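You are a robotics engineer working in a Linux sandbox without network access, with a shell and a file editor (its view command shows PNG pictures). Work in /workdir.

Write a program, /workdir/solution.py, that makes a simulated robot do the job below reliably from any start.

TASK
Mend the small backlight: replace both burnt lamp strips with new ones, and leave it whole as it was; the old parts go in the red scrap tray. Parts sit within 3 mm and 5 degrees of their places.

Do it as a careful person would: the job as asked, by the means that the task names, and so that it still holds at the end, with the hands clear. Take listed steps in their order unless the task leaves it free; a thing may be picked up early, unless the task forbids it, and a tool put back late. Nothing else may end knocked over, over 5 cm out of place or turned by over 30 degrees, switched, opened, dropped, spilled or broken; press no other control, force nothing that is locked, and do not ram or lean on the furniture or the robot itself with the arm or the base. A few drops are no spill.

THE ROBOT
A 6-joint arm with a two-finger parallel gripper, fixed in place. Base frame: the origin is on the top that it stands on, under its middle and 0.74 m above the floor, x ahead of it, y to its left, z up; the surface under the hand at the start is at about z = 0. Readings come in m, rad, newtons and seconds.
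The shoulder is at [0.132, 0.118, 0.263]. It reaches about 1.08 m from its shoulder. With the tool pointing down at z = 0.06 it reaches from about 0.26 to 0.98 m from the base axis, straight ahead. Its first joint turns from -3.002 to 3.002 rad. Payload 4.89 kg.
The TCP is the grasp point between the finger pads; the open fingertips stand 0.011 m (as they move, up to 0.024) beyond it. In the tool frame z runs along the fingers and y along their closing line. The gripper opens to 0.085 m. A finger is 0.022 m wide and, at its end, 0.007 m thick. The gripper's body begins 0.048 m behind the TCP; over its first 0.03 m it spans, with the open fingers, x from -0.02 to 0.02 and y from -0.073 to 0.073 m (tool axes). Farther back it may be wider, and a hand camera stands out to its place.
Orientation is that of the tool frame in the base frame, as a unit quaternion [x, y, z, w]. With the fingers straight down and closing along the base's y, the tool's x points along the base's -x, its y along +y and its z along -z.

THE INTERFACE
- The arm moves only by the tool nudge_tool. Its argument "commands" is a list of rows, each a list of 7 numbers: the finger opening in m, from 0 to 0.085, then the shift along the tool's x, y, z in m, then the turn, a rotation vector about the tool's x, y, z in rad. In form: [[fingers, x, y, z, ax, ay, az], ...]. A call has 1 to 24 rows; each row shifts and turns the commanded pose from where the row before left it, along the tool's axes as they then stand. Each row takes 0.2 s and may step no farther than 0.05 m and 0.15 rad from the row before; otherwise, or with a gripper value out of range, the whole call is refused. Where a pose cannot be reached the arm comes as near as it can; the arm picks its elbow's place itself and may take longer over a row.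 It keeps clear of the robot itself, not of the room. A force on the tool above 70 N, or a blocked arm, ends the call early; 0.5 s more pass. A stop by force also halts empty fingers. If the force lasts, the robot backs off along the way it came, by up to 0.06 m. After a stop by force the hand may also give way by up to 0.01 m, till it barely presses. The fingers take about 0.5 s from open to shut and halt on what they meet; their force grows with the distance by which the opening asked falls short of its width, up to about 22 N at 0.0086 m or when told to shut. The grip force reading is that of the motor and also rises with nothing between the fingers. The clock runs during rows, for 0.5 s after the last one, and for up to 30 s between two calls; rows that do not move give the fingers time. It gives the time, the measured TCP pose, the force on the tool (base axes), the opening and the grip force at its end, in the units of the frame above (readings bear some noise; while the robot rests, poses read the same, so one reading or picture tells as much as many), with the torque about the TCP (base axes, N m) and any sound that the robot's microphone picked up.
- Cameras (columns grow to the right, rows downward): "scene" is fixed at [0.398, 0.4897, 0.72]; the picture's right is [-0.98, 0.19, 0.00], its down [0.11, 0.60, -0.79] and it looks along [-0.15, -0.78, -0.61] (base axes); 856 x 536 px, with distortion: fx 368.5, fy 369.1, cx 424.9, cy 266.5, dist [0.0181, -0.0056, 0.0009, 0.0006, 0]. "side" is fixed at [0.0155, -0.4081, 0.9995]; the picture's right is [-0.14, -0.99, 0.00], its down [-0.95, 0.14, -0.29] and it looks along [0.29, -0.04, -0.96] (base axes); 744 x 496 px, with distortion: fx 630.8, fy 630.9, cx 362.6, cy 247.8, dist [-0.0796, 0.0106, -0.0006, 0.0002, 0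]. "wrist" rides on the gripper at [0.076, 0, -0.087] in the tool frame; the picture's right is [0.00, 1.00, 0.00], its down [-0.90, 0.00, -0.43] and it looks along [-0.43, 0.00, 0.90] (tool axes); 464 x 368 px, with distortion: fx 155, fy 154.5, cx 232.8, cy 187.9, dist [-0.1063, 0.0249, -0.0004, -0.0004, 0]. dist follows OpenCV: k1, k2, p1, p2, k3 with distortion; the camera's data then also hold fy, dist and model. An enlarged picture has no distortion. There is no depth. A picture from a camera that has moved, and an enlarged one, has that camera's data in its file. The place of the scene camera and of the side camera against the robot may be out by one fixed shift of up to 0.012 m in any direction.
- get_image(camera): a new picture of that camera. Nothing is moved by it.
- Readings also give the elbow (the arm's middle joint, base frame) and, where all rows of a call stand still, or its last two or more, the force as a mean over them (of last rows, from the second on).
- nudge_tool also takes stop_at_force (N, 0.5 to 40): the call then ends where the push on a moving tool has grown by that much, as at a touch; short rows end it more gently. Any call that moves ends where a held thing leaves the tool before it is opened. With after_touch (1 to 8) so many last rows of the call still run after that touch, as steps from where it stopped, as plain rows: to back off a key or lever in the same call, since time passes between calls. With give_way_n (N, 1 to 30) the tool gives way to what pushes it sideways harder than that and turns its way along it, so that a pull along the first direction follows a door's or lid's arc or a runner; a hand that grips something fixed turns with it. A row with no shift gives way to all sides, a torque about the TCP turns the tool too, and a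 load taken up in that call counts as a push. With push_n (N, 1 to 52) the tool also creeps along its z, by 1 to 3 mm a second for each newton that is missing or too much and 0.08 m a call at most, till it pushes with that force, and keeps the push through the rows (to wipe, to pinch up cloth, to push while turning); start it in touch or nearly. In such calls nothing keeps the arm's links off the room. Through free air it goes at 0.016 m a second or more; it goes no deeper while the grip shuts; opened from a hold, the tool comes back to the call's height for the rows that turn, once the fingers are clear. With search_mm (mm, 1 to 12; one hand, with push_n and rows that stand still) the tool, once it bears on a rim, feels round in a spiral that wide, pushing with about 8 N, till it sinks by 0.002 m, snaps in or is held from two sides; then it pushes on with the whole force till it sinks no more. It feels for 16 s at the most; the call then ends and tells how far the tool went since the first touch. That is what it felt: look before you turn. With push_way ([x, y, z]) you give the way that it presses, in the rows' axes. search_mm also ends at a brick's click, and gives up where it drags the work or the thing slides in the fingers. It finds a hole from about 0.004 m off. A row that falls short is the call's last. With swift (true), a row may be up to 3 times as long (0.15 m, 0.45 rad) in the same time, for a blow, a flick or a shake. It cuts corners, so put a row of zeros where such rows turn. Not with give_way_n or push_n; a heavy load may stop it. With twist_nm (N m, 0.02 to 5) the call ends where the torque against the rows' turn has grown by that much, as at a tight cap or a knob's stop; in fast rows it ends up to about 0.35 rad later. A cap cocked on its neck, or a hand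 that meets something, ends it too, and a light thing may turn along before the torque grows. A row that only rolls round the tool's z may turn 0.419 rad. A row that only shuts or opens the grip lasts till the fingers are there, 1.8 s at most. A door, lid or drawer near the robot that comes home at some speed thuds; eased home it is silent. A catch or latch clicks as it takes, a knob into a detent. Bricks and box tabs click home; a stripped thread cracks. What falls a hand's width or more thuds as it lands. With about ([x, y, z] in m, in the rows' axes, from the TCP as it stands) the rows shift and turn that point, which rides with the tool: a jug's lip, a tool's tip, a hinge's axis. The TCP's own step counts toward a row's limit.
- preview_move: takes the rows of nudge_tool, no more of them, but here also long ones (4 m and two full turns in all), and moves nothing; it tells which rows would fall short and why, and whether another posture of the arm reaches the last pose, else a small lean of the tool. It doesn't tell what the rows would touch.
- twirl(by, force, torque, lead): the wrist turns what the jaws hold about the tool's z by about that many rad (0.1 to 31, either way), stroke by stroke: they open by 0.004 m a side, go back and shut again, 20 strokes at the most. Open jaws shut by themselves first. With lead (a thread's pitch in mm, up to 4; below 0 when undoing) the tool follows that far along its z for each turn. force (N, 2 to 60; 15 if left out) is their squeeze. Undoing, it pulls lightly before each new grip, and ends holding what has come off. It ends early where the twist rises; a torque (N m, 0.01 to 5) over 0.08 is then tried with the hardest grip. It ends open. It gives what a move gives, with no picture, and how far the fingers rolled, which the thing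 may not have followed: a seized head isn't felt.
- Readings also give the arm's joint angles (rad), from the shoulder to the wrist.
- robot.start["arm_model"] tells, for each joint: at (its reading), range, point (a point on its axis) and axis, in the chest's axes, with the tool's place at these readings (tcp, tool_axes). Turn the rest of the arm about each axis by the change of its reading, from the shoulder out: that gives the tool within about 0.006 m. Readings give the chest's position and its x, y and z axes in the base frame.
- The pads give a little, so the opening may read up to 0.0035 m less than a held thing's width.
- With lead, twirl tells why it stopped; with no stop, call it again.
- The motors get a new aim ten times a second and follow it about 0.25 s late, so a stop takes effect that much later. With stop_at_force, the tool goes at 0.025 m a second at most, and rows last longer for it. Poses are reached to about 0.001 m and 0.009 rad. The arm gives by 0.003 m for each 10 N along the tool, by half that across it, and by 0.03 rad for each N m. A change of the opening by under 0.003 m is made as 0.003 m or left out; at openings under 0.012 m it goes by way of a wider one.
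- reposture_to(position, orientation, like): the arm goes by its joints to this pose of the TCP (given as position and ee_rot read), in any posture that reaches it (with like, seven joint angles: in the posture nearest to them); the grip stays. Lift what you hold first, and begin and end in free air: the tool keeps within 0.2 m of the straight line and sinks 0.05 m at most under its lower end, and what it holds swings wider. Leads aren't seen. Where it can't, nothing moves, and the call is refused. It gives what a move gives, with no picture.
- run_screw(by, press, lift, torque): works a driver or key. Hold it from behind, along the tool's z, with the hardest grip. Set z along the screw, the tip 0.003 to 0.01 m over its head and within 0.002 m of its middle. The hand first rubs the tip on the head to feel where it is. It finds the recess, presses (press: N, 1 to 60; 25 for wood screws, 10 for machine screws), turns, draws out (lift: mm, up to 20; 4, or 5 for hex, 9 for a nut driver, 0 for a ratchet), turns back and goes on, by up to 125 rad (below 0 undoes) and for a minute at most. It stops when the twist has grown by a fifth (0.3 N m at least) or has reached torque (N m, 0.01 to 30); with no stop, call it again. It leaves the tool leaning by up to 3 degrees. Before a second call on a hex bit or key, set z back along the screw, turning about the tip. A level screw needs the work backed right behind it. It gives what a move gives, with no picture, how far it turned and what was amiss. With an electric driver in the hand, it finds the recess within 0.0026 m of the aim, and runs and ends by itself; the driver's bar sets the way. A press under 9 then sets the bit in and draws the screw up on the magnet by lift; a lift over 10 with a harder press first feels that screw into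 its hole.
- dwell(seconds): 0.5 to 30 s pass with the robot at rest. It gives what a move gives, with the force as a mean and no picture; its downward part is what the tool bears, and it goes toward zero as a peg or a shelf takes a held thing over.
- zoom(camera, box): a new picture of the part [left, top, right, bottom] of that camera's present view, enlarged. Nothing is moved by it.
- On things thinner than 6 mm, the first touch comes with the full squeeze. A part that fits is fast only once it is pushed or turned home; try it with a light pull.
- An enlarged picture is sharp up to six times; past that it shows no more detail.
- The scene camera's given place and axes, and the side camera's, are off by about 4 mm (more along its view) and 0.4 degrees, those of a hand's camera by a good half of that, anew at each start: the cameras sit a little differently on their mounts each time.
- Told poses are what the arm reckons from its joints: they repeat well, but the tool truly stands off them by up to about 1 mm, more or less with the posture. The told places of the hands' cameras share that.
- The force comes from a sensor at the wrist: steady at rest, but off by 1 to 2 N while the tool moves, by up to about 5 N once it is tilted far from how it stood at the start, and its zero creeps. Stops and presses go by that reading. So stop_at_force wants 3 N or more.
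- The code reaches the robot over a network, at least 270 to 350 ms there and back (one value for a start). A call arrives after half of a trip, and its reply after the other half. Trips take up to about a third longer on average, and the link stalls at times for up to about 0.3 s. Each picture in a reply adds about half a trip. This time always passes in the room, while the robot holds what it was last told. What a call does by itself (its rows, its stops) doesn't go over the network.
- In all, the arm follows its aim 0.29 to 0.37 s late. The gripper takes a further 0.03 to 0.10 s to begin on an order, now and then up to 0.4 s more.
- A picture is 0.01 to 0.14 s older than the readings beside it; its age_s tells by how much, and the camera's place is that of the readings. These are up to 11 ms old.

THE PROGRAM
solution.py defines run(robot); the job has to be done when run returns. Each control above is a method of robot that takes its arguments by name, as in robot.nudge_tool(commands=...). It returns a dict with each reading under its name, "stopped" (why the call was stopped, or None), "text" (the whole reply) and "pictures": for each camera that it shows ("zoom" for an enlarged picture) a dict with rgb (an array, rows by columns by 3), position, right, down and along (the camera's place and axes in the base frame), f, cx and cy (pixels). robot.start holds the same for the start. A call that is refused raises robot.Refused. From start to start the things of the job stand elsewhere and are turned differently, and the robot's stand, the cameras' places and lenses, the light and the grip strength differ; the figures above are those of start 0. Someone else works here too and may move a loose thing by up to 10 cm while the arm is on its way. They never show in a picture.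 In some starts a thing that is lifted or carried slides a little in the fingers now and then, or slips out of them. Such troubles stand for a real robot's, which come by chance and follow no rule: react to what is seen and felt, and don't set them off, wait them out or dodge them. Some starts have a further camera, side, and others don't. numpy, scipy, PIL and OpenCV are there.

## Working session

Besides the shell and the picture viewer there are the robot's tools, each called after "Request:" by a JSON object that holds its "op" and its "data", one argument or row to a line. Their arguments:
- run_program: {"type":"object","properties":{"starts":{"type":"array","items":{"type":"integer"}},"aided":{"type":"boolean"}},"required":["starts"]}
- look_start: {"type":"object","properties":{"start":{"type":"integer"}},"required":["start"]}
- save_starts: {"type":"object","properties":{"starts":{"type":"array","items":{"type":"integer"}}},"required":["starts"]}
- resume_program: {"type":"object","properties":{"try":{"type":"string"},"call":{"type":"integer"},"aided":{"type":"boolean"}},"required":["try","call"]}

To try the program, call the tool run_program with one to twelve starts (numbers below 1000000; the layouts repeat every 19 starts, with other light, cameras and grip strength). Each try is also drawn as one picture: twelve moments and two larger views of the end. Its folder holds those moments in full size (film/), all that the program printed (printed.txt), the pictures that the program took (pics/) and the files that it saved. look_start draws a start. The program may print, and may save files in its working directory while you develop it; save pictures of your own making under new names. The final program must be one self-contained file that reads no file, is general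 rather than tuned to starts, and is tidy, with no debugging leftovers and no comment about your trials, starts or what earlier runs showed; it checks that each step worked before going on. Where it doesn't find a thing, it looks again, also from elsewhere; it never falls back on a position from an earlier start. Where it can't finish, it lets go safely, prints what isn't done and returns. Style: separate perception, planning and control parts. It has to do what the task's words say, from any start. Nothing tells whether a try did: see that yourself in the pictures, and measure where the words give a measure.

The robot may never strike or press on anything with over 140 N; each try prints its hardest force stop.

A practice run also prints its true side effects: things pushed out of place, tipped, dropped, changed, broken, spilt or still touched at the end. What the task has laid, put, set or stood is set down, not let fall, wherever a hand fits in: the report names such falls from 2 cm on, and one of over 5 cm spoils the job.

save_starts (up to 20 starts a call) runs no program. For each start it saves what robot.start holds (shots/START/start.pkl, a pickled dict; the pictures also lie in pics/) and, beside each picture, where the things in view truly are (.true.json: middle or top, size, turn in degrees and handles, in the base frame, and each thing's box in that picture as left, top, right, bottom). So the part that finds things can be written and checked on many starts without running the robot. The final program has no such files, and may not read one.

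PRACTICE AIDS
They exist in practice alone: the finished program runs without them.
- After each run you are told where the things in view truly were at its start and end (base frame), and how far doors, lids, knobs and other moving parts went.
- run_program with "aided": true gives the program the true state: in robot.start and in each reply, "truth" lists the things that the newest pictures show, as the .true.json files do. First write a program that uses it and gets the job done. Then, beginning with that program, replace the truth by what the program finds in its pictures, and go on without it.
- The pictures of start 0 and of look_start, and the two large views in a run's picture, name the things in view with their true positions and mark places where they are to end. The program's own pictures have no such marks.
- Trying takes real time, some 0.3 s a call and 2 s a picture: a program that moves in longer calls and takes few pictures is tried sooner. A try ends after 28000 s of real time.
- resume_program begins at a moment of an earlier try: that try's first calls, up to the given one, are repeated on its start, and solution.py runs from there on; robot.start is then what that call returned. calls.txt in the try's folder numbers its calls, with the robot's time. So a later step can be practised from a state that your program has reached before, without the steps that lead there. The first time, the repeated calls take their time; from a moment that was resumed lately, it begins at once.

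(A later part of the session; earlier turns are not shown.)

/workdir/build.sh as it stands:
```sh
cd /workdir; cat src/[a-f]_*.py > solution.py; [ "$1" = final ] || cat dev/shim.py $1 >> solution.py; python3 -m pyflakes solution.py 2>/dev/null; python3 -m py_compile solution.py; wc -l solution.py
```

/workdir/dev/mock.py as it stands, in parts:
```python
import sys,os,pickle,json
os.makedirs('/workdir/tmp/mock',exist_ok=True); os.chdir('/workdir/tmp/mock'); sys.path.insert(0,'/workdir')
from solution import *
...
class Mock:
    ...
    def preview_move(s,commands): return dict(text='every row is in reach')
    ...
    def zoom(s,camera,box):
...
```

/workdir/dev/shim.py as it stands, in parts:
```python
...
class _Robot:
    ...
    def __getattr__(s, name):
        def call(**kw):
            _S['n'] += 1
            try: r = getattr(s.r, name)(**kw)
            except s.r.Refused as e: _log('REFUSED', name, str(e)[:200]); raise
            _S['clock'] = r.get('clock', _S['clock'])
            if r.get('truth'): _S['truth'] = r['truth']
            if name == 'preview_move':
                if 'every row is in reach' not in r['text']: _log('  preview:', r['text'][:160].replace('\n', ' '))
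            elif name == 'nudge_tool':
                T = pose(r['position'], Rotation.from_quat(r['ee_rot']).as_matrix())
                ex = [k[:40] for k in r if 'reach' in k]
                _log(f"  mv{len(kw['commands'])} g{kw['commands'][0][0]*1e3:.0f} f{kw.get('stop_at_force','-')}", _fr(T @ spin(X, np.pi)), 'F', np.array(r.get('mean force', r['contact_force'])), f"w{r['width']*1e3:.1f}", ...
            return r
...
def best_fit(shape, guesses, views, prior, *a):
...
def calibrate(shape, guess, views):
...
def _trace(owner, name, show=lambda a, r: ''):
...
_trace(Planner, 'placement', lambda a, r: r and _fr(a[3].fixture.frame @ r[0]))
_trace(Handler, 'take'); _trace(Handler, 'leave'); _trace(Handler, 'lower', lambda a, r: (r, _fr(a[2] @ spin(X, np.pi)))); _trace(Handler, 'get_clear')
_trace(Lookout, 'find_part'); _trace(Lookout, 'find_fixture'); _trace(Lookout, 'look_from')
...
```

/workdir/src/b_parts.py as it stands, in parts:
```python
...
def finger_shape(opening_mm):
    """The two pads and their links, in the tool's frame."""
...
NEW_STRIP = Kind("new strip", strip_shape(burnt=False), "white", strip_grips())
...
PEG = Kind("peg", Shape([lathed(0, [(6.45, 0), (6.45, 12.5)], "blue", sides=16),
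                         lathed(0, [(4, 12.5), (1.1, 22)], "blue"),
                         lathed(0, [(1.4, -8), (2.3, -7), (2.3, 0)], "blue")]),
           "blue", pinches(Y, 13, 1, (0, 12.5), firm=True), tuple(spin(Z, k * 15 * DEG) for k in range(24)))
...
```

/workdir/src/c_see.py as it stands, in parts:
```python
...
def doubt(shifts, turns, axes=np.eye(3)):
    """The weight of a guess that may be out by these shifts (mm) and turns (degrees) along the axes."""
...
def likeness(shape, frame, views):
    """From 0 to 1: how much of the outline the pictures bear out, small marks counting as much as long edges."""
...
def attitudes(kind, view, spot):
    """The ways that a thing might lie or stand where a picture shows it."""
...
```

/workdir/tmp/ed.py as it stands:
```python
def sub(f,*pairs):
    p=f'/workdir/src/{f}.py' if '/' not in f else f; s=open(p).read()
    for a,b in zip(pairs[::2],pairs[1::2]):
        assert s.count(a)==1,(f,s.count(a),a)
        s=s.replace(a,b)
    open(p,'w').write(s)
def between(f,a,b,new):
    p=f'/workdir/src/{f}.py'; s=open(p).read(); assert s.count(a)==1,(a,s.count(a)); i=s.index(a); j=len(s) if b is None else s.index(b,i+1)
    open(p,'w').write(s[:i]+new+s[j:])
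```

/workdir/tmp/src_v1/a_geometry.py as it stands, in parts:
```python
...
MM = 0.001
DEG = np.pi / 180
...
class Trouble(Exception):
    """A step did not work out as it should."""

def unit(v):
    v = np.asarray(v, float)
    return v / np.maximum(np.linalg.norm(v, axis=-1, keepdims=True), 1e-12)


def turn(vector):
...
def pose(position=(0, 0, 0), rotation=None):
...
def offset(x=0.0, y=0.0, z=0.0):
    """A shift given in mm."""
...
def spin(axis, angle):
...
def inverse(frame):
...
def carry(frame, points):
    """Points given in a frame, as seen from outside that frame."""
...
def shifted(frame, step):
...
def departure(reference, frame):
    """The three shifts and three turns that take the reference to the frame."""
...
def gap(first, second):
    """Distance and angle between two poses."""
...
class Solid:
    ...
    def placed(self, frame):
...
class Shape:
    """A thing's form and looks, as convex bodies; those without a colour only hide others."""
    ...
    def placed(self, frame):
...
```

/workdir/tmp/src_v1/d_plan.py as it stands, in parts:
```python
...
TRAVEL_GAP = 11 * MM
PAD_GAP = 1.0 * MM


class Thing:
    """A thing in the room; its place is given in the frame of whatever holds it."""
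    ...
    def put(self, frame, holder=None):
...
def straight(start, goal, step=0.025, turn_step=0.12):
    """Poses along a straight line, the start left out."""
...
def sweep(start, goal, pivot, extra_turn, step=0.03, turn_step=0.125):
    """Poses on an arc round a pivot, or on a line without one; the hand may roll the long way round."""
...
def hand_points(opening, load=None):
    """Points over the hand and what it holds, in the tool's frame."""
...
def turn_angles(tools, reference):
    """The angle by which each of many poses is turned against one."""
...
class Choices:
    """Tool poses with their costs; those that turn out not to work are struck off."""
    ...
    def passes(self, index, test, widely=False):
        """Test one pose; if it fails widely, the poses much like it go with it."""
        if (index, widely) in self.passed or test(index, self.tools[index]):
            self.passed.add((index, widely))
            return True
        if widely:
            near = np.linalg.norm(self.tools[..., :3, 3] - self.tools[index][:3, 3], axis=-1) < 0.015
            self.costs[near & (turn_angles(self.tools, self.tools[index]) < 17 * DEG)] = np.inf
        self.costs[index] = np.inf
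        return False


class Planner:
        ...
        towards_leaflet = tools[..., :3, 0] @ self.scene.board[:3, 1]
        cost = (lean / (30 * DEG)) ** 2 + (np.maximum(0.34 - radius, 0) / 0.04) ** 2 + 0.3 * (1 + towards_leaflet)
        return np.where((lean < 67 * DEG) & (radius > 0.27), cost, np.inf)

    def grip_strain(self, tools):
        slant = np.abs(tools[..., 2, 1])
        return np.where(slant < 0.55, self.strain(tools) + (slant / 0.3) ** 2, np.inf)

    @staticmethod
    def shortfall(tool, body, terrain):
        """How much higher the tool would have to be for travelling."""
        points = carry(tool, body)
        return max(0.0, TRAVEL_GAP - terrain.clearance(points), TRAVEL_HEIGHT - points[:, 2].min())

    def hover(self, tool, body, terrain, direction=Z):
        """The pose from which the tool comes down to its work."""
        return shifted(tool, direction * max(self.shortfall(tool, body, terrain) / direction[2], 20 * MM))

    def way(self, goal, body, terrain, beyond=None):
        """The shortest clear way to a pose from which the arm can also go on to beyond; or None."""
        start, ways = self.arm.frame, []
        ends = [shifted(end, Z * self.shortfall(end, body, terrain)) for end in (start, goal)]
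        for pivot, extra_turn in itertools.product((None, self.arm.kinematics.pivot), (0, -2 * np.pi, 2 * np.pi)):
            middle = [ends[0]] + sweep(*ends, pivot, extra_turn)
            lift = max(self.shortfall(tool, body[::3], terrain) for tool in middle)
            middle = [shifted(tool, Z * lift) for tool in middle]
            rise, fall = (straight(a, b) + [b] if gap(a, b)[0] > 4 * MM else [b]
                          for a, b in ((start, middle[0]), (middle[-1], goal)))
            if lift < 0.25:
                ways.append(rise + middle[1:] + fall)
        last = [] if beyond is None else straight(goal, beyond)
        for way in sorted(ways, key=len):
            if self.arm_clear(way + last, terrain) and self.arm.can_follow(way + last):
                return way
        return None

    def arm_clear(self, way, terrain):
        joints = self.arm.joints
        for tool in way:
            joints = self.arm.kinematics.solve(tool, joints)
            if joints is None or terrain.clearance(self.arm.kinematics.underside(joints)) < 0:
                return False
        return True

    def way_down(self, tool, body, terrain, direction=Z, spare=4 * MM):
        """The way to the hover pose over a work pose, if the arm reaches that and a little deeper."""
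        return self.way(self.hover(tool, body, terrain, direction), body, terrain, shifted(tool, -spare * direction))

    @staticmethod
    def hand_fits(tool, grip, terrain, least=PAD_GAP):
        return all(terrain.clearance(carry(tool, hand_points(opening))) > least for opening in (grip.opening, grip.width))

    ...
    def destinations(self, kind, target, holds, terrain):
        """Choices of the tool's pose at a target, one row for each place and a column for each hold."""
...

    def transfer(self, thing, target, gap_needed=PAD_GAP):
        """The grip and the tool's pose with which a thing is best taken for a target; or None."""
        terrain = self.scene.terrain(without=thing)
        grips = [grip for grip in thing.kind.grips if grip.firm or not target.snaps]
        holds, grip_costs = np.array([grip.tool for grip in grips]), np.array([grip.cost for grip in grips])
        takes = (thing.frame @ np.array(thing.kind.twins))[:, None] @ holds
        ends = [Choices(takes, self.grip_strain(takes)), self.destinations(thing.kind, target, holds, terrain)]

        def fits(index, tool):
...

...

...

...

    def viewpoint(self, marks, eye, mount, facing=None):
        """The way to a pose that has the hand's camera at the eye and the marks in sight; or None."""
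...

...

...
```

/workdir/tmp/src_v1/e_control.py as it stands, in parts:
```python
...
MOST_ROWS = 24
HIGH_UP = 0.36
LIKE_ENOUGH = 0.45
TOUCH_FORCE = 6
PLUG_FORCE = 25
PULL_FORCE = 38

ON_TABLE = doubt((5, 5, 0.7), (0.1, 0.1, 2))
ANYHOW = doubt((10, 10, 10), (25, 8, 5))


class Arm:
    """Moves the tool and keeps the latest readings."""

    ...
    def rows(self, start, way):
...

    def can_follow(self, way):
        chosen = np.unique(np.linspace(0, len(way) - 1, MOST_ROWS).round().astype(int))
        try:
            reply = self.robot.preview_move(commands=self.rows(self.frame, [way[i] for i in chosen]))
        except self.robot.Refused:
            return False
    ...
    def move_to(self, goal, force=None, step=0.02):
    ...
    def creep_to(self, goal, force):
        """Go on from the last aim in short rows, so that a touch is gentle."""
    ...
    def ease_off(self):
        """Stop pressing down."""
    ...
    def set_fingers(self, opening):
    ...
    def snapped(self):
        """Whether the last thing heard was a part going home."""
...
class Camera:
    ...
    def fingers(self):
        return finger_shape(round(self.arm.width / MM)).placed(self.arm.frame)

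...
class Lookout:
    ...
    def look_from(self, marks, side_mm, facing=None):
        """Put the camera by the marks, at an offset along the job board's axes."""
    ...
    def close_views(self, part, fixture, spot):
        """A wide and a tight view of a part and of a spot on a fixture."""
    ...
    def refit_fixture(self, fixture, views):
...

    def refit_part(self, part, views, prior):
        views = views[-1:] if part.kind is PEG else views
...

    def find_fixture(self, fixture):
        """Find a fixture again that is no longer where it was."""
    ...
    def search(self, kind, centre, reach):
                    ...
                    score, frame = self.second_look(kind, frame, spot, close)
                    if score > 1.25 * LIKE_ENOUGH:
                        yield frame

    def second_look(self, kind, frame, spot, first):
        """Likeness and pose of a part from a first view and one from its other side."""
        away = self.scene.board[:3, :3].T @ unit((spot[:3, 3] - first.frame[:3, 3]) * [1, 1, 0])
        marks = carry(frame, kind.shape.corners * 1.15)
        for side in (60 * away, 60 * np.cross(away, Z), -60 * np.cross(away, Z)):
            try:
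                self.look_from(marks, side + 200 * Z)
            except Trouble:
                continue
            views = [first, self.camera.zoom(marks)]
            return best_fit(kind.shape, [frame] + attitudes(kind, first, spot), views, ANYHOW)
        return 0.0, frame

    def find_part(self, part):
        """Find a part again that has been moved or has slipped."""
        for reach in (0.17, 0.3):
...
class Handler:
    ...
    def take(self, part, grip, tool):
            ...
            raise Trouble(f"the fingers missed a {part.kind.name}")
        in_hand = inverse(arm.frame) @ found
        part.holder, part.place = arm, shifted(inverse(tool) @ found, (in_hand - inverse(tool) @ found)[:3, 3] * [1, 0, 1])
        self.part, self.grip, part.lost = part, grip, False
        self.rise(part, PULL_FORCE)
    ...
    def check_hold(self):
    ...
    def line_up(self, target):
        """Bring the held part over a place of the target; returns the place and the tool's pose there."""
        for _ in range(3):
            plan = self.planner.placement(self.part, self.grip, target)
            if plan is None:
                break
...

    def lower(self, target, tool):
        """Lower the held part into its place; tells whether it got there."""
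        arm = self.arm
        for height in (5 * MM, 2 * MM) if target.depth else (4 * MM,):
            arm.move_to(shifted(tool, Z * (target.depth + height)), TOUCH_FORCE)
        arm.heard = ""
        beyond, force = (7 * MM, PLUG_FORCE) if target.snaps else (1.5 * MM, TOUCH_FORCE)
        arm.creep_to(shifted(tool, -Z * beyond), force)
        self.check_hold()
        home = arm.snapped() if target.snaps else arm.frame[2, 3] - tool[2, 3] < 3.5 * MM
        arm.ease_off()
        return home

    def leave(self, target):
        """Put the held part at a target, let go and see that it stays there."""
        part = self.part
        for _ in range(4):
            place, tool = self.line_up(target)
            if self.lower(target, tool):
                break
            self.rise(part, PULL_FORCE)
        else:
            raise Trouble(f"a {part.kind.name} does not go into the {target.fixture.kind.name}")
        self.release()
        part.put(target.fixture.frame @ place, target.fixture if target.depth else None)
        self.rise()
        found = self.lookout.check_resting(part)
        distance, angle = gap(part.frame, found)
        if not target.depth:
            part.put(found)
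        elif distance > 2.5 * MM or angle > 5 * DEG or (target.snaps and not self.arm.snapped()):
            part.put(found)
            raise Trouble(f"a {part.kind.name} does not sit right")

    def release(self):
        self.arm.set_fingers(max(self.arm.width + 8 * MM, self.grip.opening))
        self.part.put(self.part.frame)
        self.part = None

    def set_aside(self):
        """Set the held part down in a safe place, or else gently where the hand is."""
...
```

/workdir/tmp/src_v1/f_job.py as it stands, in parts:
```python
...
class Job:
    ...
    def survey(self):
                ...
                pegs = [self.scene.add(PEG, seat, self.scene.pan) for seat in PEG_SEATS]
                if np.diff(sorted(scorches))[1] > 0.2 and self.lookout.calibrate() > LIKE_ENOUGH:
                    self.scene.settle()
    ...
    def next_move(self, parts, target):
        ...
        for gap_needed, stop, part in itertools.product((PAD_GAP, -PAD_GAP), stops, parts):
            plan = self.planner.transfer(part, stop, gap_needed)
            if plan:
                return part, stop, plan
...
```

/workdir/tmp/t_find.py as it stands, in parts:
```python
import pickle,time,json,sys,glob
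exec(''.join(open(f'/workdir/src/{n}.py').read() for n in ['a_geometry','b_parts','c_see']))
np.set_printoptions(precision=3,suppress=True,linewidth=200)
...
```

```bash
cd /workdir; cat > tmp/e1.py <<'E'
import sys; sys.path.insert(0,'/workdir/tmp')
from ed import *
# ---- planning
sub('d_plan','''PAD_GAP = 1.0 * MM
''','''PAD_GAP = 1.0 * MM
FREE_RADIUS = 0.38
''',
'''turn_angles(self.tools, self.tools[index]) < 17 * DEG''','''turn_angles(self.tools, self.tools[index]) < 10 * DEG''')
between('d_plan','    def way(self, goal','    def arm_clear(','''    def radial(self, tool):
        return (tool[:3, 3] - self.arm.kinematics.pivot) * [1, 1, 0]

    def outside(self, tool):
        """The pose moved away from the robot's base till the hand has room to turn."""
        radial = self.radial(tool)
        return shifted(tool, unit(radial) * max(FREE_RADIUS - np.linalg.norm(radial), 0))

    def way(self, goal, body, terrain, beyond=()):
        """The shortest clear way to a pose from which the arm can also go on to those beyond; or None."""
        start, ways = self.arm.frame, []
        first, last = (shifted(end, Z * self.shortfall(end, body, terrain)) for end in (start, goal))
        out, back = self.outside(first), self.outside(last)
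        for extra_turn in (0, -2 * np.pi, 2 * np.pi):
            round_base = straight(first, out) + sweep(out, back, self.arm.kinematics.pivot, extra_turn) + straight(back, last)
            for middle in ([first] + sweep(first, last, None, extra_turn), [first] + round_base):
                lift = max(self.shortfall(tool, body[::3], terrain) for tool in middle)
                middle = [shifted(tool, Z * lift) for tool in middle]
                rise, fall = (straight(a, b) + [b] if gap(a, b)[0] > 4 * MM else [b]
                              for a, b in ((start, middle[0]), (middle[-1], goal)))
                if lift < 0.25:
                    ways.append(rise + middle[1:] + fall)
        for way in sorted(ways, key=len):
            if self.arm_clear([*way, *beyond], terrain) and self.arm.can_follow(way, beyond):
                return way
        return None

''')
between('d_plan','    def way_down(','    @staticmethod\n    def hand_fits','''    def way_down(self, tool, body, terrain, direction=Z, margin=0.0):
        """The way to the hover pose over a work pose, if the arm gets there, deeper and a margin nearer its base."""
        hover, deeper = self.hover(tool, body, terrain, direction), shifted(tool, -4 * MM * direction)
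        inward = -margin * unit(self.radial(tool))
        return self.way(hover, body, terrain, [deeper, shifted(deeper, inward), shifted(hover, inward)])

''')
between('d_plan','    def transfer(','    def viewpoint(','''    def transfer(self, thing, target, gap_needed, margin):
        """The grip and the tool's pose with which a thing is best taken for a target; or None."""
        terrain = self.scene.terrain(without=thing)
        grips = [grip for grip in thing.kind.grips if grip.firm or not target.snaps]
        holds, grip_costs = np.array([grip.tool for grip in grips]), np.array([grip.cost for grip in grips])
        takes = (thing.frame @ np.array(thing.kind.twins))[:, None] @ holds
        ends = [Choices(takes, self.grip_strain(takes)), self.destinations(thing.kind, target, holds, terrain)]

        def fits(index, tool):
            return self.hand_fits(tool, grips[index[1]], terrain, gap_needed)

        def reached(index, tool):
            grip = grips[index[1]]
            body = hand_points(grip.opening, Thing(thing.kind, inverse(grip.tool)))
            return self.way_down(tool, body, terrain, margin=margin) is not None

        while True:
            totals = grip_costs + sum(end.costs.min(axis=0) for end in ends)
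            column = totals.argmin()
            if np.isinf(totals[column]):
                return None
            best = [(end, (end.costs[:, column].argmin(), column)) for end in ends]
            if (all(end.passes(index, fits) for end, index in best)
                    and all(end.passes(index, reached, widely=True) for end, index in best)):
                return grips[column], takes[best[0][1]]

    def placement(self, thing, grip, target, gap_needed, margin):
        """For a thing in the hand: its best place at a target and the way to over there; or None."""
        terrain, body = self.scene.terrain(without=thing), hand_points(grip.width, thing)
        choices = self.destinations(thing.kind, target, inverse(thing.place)[None], terrain)
        costs = (choices.costs + 0.25 * turn_angles(choices.tools, self.arm.frame))[:, 0]
        for index in np.argsort(costs)[:np.isfinite(costs).sum()]:
            tool = choices.tools[index, 0]
            way = self.hand_fits(tool, grip, terrain, gap_needed) and self.way_down(tool, body, terrain, margin=margin)
            if way:
                return target.places[index], way
        return None

''')
sub('d_plan','def hand_fits(tool, grip, terrain, least=PAD_GAP):','def hand_fits(tool, grip, terrain, least):')
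sub('a_geometry','''def unit(v):''','''def first_of(results):
    """The first result that is not None, or None."""
    return next((result for result in results if result is not None), None)


def unit(v):''')
# ---- control
sub('e_control','''LIKE_ENOUGH = 0.45
TOUCH_FORCE = 6
PLUG_FORCE = 25
PULL_FORCE = 38
''','''LIKE_ENOUGH = 0.48
VERY_LIKE = 0.75
TOUCH_FORCE = 6
GUIDE_FORCE = 10
PLUG_FORCE = 22
PRESS_FORCE = 32
PULL_FORCE = 38
''','''ANYHOW = doubt((10, 10, 10), (25, 8, 5))
''','''ANYHOW = doubt((10, 10, 10), (25, 8, 5))
END_FOR_END = spin(Z, np.pi)
SLIDES = [offset(x, 0, z + 18) @ spin(Y, angle * DEG) @ offset(z=-18)
          for x in (0, -7, 7) for z in (0, 7) for angle in (0, -12, 12, -25, 25)]
''',
'''    def can_follow(self, way):
        chosen = np.unique(np.linspace(0, len(way) - 1, MOST_ROWS).round().astype(int))
        try:
            reply = self.robot.preview_move(commands=self.rows(self.frame, [way[i] for i in chosen]))
''','''    def can_follow(self, way, beyond):
        chosen = np.unique(np.linspace(0, len(way) - 1, MOST_ROWS - len(beyond)).round().astype(int))
        try:
            reply = self.robot.preview_move(commands=self.rows(self.frame, [*(way[i] for i in chosen), *beyond]))
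''',
'''return finger_shape(round(self.arm.width / MM)).placed(self.arm.frame)''','''"""The fingers where they are, with a little to spare between them."""
        return finger_shape(max(round(self.arm.width / MM) - 3, 0)).placed(self.arm.frame)''')
between('e_control','    def refit_part(','    def find_fixture(','''    def refit_part(self, part, views, prior, others=()):
        """A part's pose in the views; other guesses are tried if it is not clearly where it was expected."""
        shape, views = part.kind.shape, views[-1:] if part.kind is PEG else views
        score, frame = best_fit(shape, [part.frame], views, prior, (5, 4, 3, 2))
        if score < VERY_LIKE and others:
            other_score, other_frame = best_fit(shape, others, views, prior / 10, (5, 4, 3, 2))
            if other_score > score + 0.1:
                score, frame = other_score, other_frame
        part.lost = score < LIKE_ENOUGH
        if part.lost:
            raise Trouble(f"a {part.kind.name} is not where it was expected")
        hole_at_other_end = part.kind is NEW_STRIP and likeness(shape, frame @ END_FOR_END, views) > score + 0.04
        return frame @ END_FOR_END if hole_at_other_end else frame

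    def check_resting(self, part):
        """From the present pose, measure a part that is not in the hand; returns its pose."""
        views = self.close_views(part, part.holder, part.frame[:3, 3])
        if part.holder:
            self.refit_fixture(part.holder, views)
        turns = (0.4, 0.4, 0.1) if part.kind is PEG and part.holder else (8, 2, 3)
        return self.refit_part(part, views, doubt((2, 2, 2), turns))

    def check_held(self, part, fixture, spot):
        """Measure how a part sits in the fingers and where the fixture under it is."""
        views = self.close_views(part, fixture, spot)
        prior = doubt((1, 1.5, 2), (0.3, 1, 0.1) if part.kind is PEG else (1, 3, 1), inverse(part.place))
        slid = [self.arm.frame @ slide @ part.place for slide in SLIDES]
        part.put(self.refit_part(part, views, prior, slid), self.arm)
        for view in views:
            view.blinds = Shape(self.camera.fingers() + part.kind.shape.placed(part.frame))
        self.refit_fixture(fixture, views)

    def check_seat(self, part, seat):
        """Make sure that a part sits in its holder as it should."""
        found = self.check_resting(part)
        distance, angle = gap(part.holder.frame @ seat, found)
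        if distance > 2.5 * MM or angle > 5 * DEG:
            part.put(found)
            raise Trouble(f"a {part.kind.name} does not sit right")

''')
between('e_control','    def second_look(','    def find_part(','''    def second_look(self, kind, frame, spot, first):
        """Likeness and pose of a part from a first view and one from either side of it."""
        across = self.scene.board[:3, :3].T @ spot[:3, 1]
        marks, views = carry(frame, kind.shape.corners * 1.15), [first]
        for side in (across, -across):
            for aside, height in ((95, 180), (45, 220)):
                try:
                    self.look_from(marks, aside * side + height * Z)
                except Trouble:
                    continue
                views.append(self.camera.zoom(marks))
                break
        return best_fit(kind.shape, [frame] + attitudes(kind, first, spot), views, ANYHOW)

''')
sub('e_control','if score > 1.25 * LIKE_ENOUGH:','if score > 1.15 * LIKE_ENOUGH:',
'''        in_hand = inverse(arm.frame) @ found
        part.holder, part.place = arm, shifted(inverse(tool) @ found, (in_hand - inverse(tool) @ found)[:3, 3] * [1, 0, 1])
''','''        along_pads = departure(arm.frame, tool)[:3] * [1, 0, 1]
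        part.holder, part.place = arm, shifted(inverse(tool) @ found, along_pads)
''',
'''        for _ in range(3):
            plan = self.planner.placement(self.part, self.grip, target)
''','''        for _ in range(4):
            plan = first_of(self.planner.placement(self.part, self.grip, target, gap_needed, margin)
                            for gap_needed, margin in ((0, 8 * MM), (0, 0), (-3 * MM, 0)))
''')
between('e_control','    def lower(','    def release(','''    def lower(self, target, tool):
        """Lower the held part into its place, gently enough not to shift it in the fingers; tells if it got there."""
        arm = self.arm
        for height in (5 * MM, 2 * MM) if target.depth else (4 * MM,):
            arm.move_to(shifted(tool, Z * (target.depth + height)), TOUCH_FORCE)
        arm.heard = ""
        arm.creep_to(shifted(tool, -1.5 * MM * Z), GUIDE_FORCE if target.depth else TOUCH_FORCE)
        self.check_hold()
        arrived = arm.frame[2, 3] - tool[2, 3] < 4 * MM
        if arrived and target.snaps and not arm.snapped():
            arm.creep_to(shifted(tool, -8 * MM * Z), PLUG_FORCE)
        arm.ease_off()
        return arrived

    def press_home(self, part):
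        """Press on a part from above with the shut fingertips."""
        arm = self.arm
        arm.set_fingers(0)
        corners = carry(arm.frame, finger_shape(0).corners)
        tip = corners[corners[:, 2] < corners[:, 2].min() + 1.5 * MM].mean(axis=0)
        touch = shifted(arm.frame, carry(part.frame, part.kind.shape.corners[:, 2].max() * Z) - tip)
        arm.move_to(shifted(touch, 4 * MM * Z), TOUCH_FORCE)
        arm.creep_to(shifted(touch, -12 * MM * Z), PRESS_FORCE)
        arm.ease_off()
        self.rise()
        arm.set_fingers(self.grip.opening)

    def leave(self, target):
        """Put the held part at a target, let go and see that it stays there."""
        part = self.part
        for x, y in ((0, 0), (0, 0), (1, 0), (-1, 0), (0, 1), (0, -1)):
            place, tool = self.line_up(target)
            if self.lower(target, shifted(tool, np.array([x, y, 0]) * MM)):
                break
            self.rise(part, PULL_FORCE)
        else:
            raise Trouble(f"a {part.kind.name} does not go into the {target.fixture.kind.name}")
        self.release()
        part.put(target.fixture.frame @ place, target.fixture if target.depth else None)
        self.rise()
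        if not target.depth:
            part.put(self.lookout.check_resting(part))
            return
        self.lookout.check_seat(part, place)
        if target.snaps and not self.arm.snapped():
            self.press_home(part)
            self.lookout.check_seat(part, place)
            if not self.arm.snapped():
                raise Trouble(f"a {part.kind.name} does not snap in")

''')
# ---- job
sub('f_job','self.lookout.calibrate() > LIKE_ENOUGH','self.lookout.calibrate() > 0.65',
'''            plan = self.planner.transfer(part, stop, gap_needed)
''','''            plan = first_of(self.planner.transfer(part, stop, gap_needed, margin) for margin in (15 * MM, 2 * MM))
''')
sub('/workdir/dev/shim.py','''f"w{r['width']*1e3:.1f}"''','''f"w{r['width']*1e3:.1f}/{r.get('gripper_force',0):.0f}"''',"_trace(Handler, 'get_clear')","_trace(Handler, 'get_clear'); _trace(Handler, 'press_home')")
E
python3 tmp/e1.py; sh build.sh; sed -n 1,200p dev/mock.py | head -120
```

```text
1715 solution.py
import sys,os,pickle,json
os.makedirs('/workdir/tmp/mock',exist_ok=True); os.chdir('/workdir/tmp/mock'); sys.path.insert(0,'/workdir')
from solution import *
import solution as S
RGB={'white':(200,195,188),'dark':(60,45,35),'black':(20,20,20),'yellow':(170,125,50),'blue':(30,80,170),'red':(140,30,28),'green':(30,85,55),None:(112,114,110)}
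class Mock:
    class Refused(Exception): pass
    def __init__(s,i):
        s.start=st=pickle.load(open(f'/workdir/shots/{i}/start.pkl','rb')); s.k=Kinematics(st)
        tr={(t['name'],tuple(t.get('centre',t.get('top')))):t for c in st['pictures'] for t in json.load(open(f'/workdir/shots/{i}/pics/000_{c}.true.json'))['things']}.values()
        t=[t for t in tr if t['name']=='scrap tray'][0]; s.B=B=pose([*t['top'][:2],0])@spin(Z,t['yaw']*DEG)@offset(-305)
        s.parts=[[BURNT_STRIP if j in(0,2) else NEW_STRIP,B@x] for j,x in enumerate(STRIP_SEATS)]+[[PEG,B@x] for x in PEG_SEATS]
        for t in tr:
            if t['name']=='white lamp strip' and t['centre'][2]!=0.025:
                s.parts.append([NEW_STRIP,pose(t['centre'])@spin(Z,(t['yaw']-90)*DEG)@spin(X if t['tilt']>20 else Y,t['tilt']*DEG)@offset(z=-2)])
        s.T=pose(st['position'],Rotation.from_quat(st['ee_rot']).as_matrix()); s.q=np.array(st['joint angles'])[s.k.used]; s.w=.085; s.held=None; s.t=0
        s.lens=View(st['pictures']['wrist']); s.mount=inverse(s.T)@s.lens.frame; s.slip=np.array([.002,-.001,.001,.003,-.002,.002])
    def reply(s,**k):
        q=np.zeros(7); q[s.k.used]=s.q
        return dict(position=s.T[:3,3],ee_rot=Rotation.from_matrix(s.T[:3,:3]).as_quat(),width=s.w,stopped=None,clock=s.t,contact_force=[0,0,0],**{'joint angles':q},**k)
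    def preview_move(s,commands): return dict(text='every row is in reach')
    def nudge_tool(s,commands,stop_at_force=None):
        assert 0<len(commands)<=24; ex={}; json.dumps(commands)
        for c in commands:
            assert np.linalg.norm(c[1:4])<=.05 and np.linalg.norm(c[4:])<=.15 and 0<=c[0]<=.085,c
            s.T=nudged(s.T,np.array(c[1:])); s.q=s.k.solve(s.T,s.q); s.t+=.2; assert s.q is not None
            if c[0]>0:
                if s.held and not any(gap(s.held[1],s.B@x)[0]<.004 for x in STRIP_SEATS+PEG_SEATS) and s.held[0] is not PEG:
                    r=np.arctan2(s.held[1][2,1],s.held[1][2,2]); s.held[1]=resting(s.held[0].shape,s.held[1]@spin(X,np.sign(r)*(0 if abs(r)<.39 else .99 if abs(r)<1.15 else np.pi/2 if abs(r)<2.4 else np.pi)-r),13)
                s.w=c[0]; s.held=None
            elif not s.held:
                p=min(s.parts,key=lambda p:np.linalg.norm(p[1][:3,3]-carry(s.T,(0,0,.02)))); s.held=p; s.rel=inverse(s.T)@p[1]
                s.w=.013 if p[0] is PEG else .018 if abs(s.rel[1,1])>.7 else .022 if (inverse(s.rel))[2,3]>-.012 else .0032
            if s.held:
                F=s.T@s.rel
                for x in STRIP_SEATS+PEG_SEATS+[BLOCK_PLACE@h for h in BLOCK_HOLES]:
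                    d=F[:3,3]-(s.B@x)[:3,3]
                    if np.hypot(*d[:2])<.0015 and d[2]<0: ex=dict(heard='snap'); F=shifted(F,-d[2]*Z)
                s.held[1]=F
        s.t+=.9; return s.reply(**ex)
    def zoom(s,camera,box):
        assert 0<=box[0]<box[2]<=464 and 0<=box[1]<box[3]<=368,box
        a=(np.array(box,float).reshape(2,2)-s.lens.centre)/s.lens.focal; a*=1+.1*(a**2).sum(1,keepdims=True).clip(0,1.5); f=min(np.array([464,374])/(a[1]-a[0])); c=np.array([232,187])-a.mean(0)*f
        told=s.T@s.mount; C=inverse(nudged(told,s.slip)); im=np.zeros((374*3,464*3,3),np.uint8); im[:]=(160,140,105)
        so=[(JOB_BOARD.placed(s.B),SLATE)]+[(x.placed(s.B),(150,115,80)) for x in RAILS]
        for k,F in [(PAN,s.B),(TRAY,s.B@TRAY_PLACE),(BLOCK,s.B@BLOCK_PLACE)]+s.parts:
            so+=[(x,(45,45,45) if k is PAN and x.colour is None and np.ptp(x.corners[:,2])>.015 else RGB[x.colour]) for x in k.shape.placed(F)]
        so+=[(x,(35,35,35)) for x in finger_shape(round(s.w*1e3)).placed(s.T)[:6]]
        for x,col in sorted(so,key=lambda p:p[0].corners[:,2].mean()):
            L=carry(C,x.corners)
            if L[:,2].min()<.015: continue
            cv2.fillConvexPoly(im,cv2.convexHull((((L[:,:2]/L[:,2:]*f+c)*3+1)*8).clip(-3e5,3e5).astype(np.int32)),col,8,3)
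        rgb=cv2.resize(im,(464,374),interpolation=cv2.INTER_AREA); cv2.imwrite('last.png',rgb[:,:,::-1]); s.t+=.5
        return dict(clock=s.t,pictures=dict(zoom=dict(rgb=rgb,position=told[:3,3],right=told[:3,0],down=told[:3,1],along=told[:3,2],f=f,cx=c[0],cy=c[1])))
m=Mock(int(sys.argv[1])); S.run(m)
for k,F in m.parts: print(k.name,S._fr(F))
```

```bash
cd /workdir && wc -l src/*.py && cat build.sh && cat tmp/mk.sh && ls runs | tail -20
```

```text
  253 src/a_geometry.py
  161 src/b_parts.py
  290 src/c_see.py
  396 src/d_plan.py
  408 src/e_control.py
  132 src/f_job.py
 1640 total
cd /workdir; cat src/[a-f]_*.py > solution.py; [ "$1" = final ] || cat dev/shim.py $1 >> solution.py; python3 -m pyflakes solution.py 2>/dev/null; python3 -m py_compile solution.py; wc -l solution.py
for i in "$@"; do echo "--- $i: $(python3 /workdir/dev/mock.py $i | head -n -10 | tr '\n' ' ' | cut -c1-700)"; cp /workdir/tmp/mock/log.txt /workdir/tmp/mock$i.txt; grep "TROUBLE\|transfer.*None\|backlight', 96" /workdir/tmp/mock$i.txt | sed 's/np.float64//; s/0000000000[0-9]*//; s/  */ /g' | head -12; done
007_start18
008_start18
009_start18
010_start18
011_start16
011_start18
011_start2
012_start0
012_start18
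012_start3
012_start4
013_start1
013_start10
013_start11
013_start12
013_start14
013_start17
013_start6
013_start9
014_start0
```

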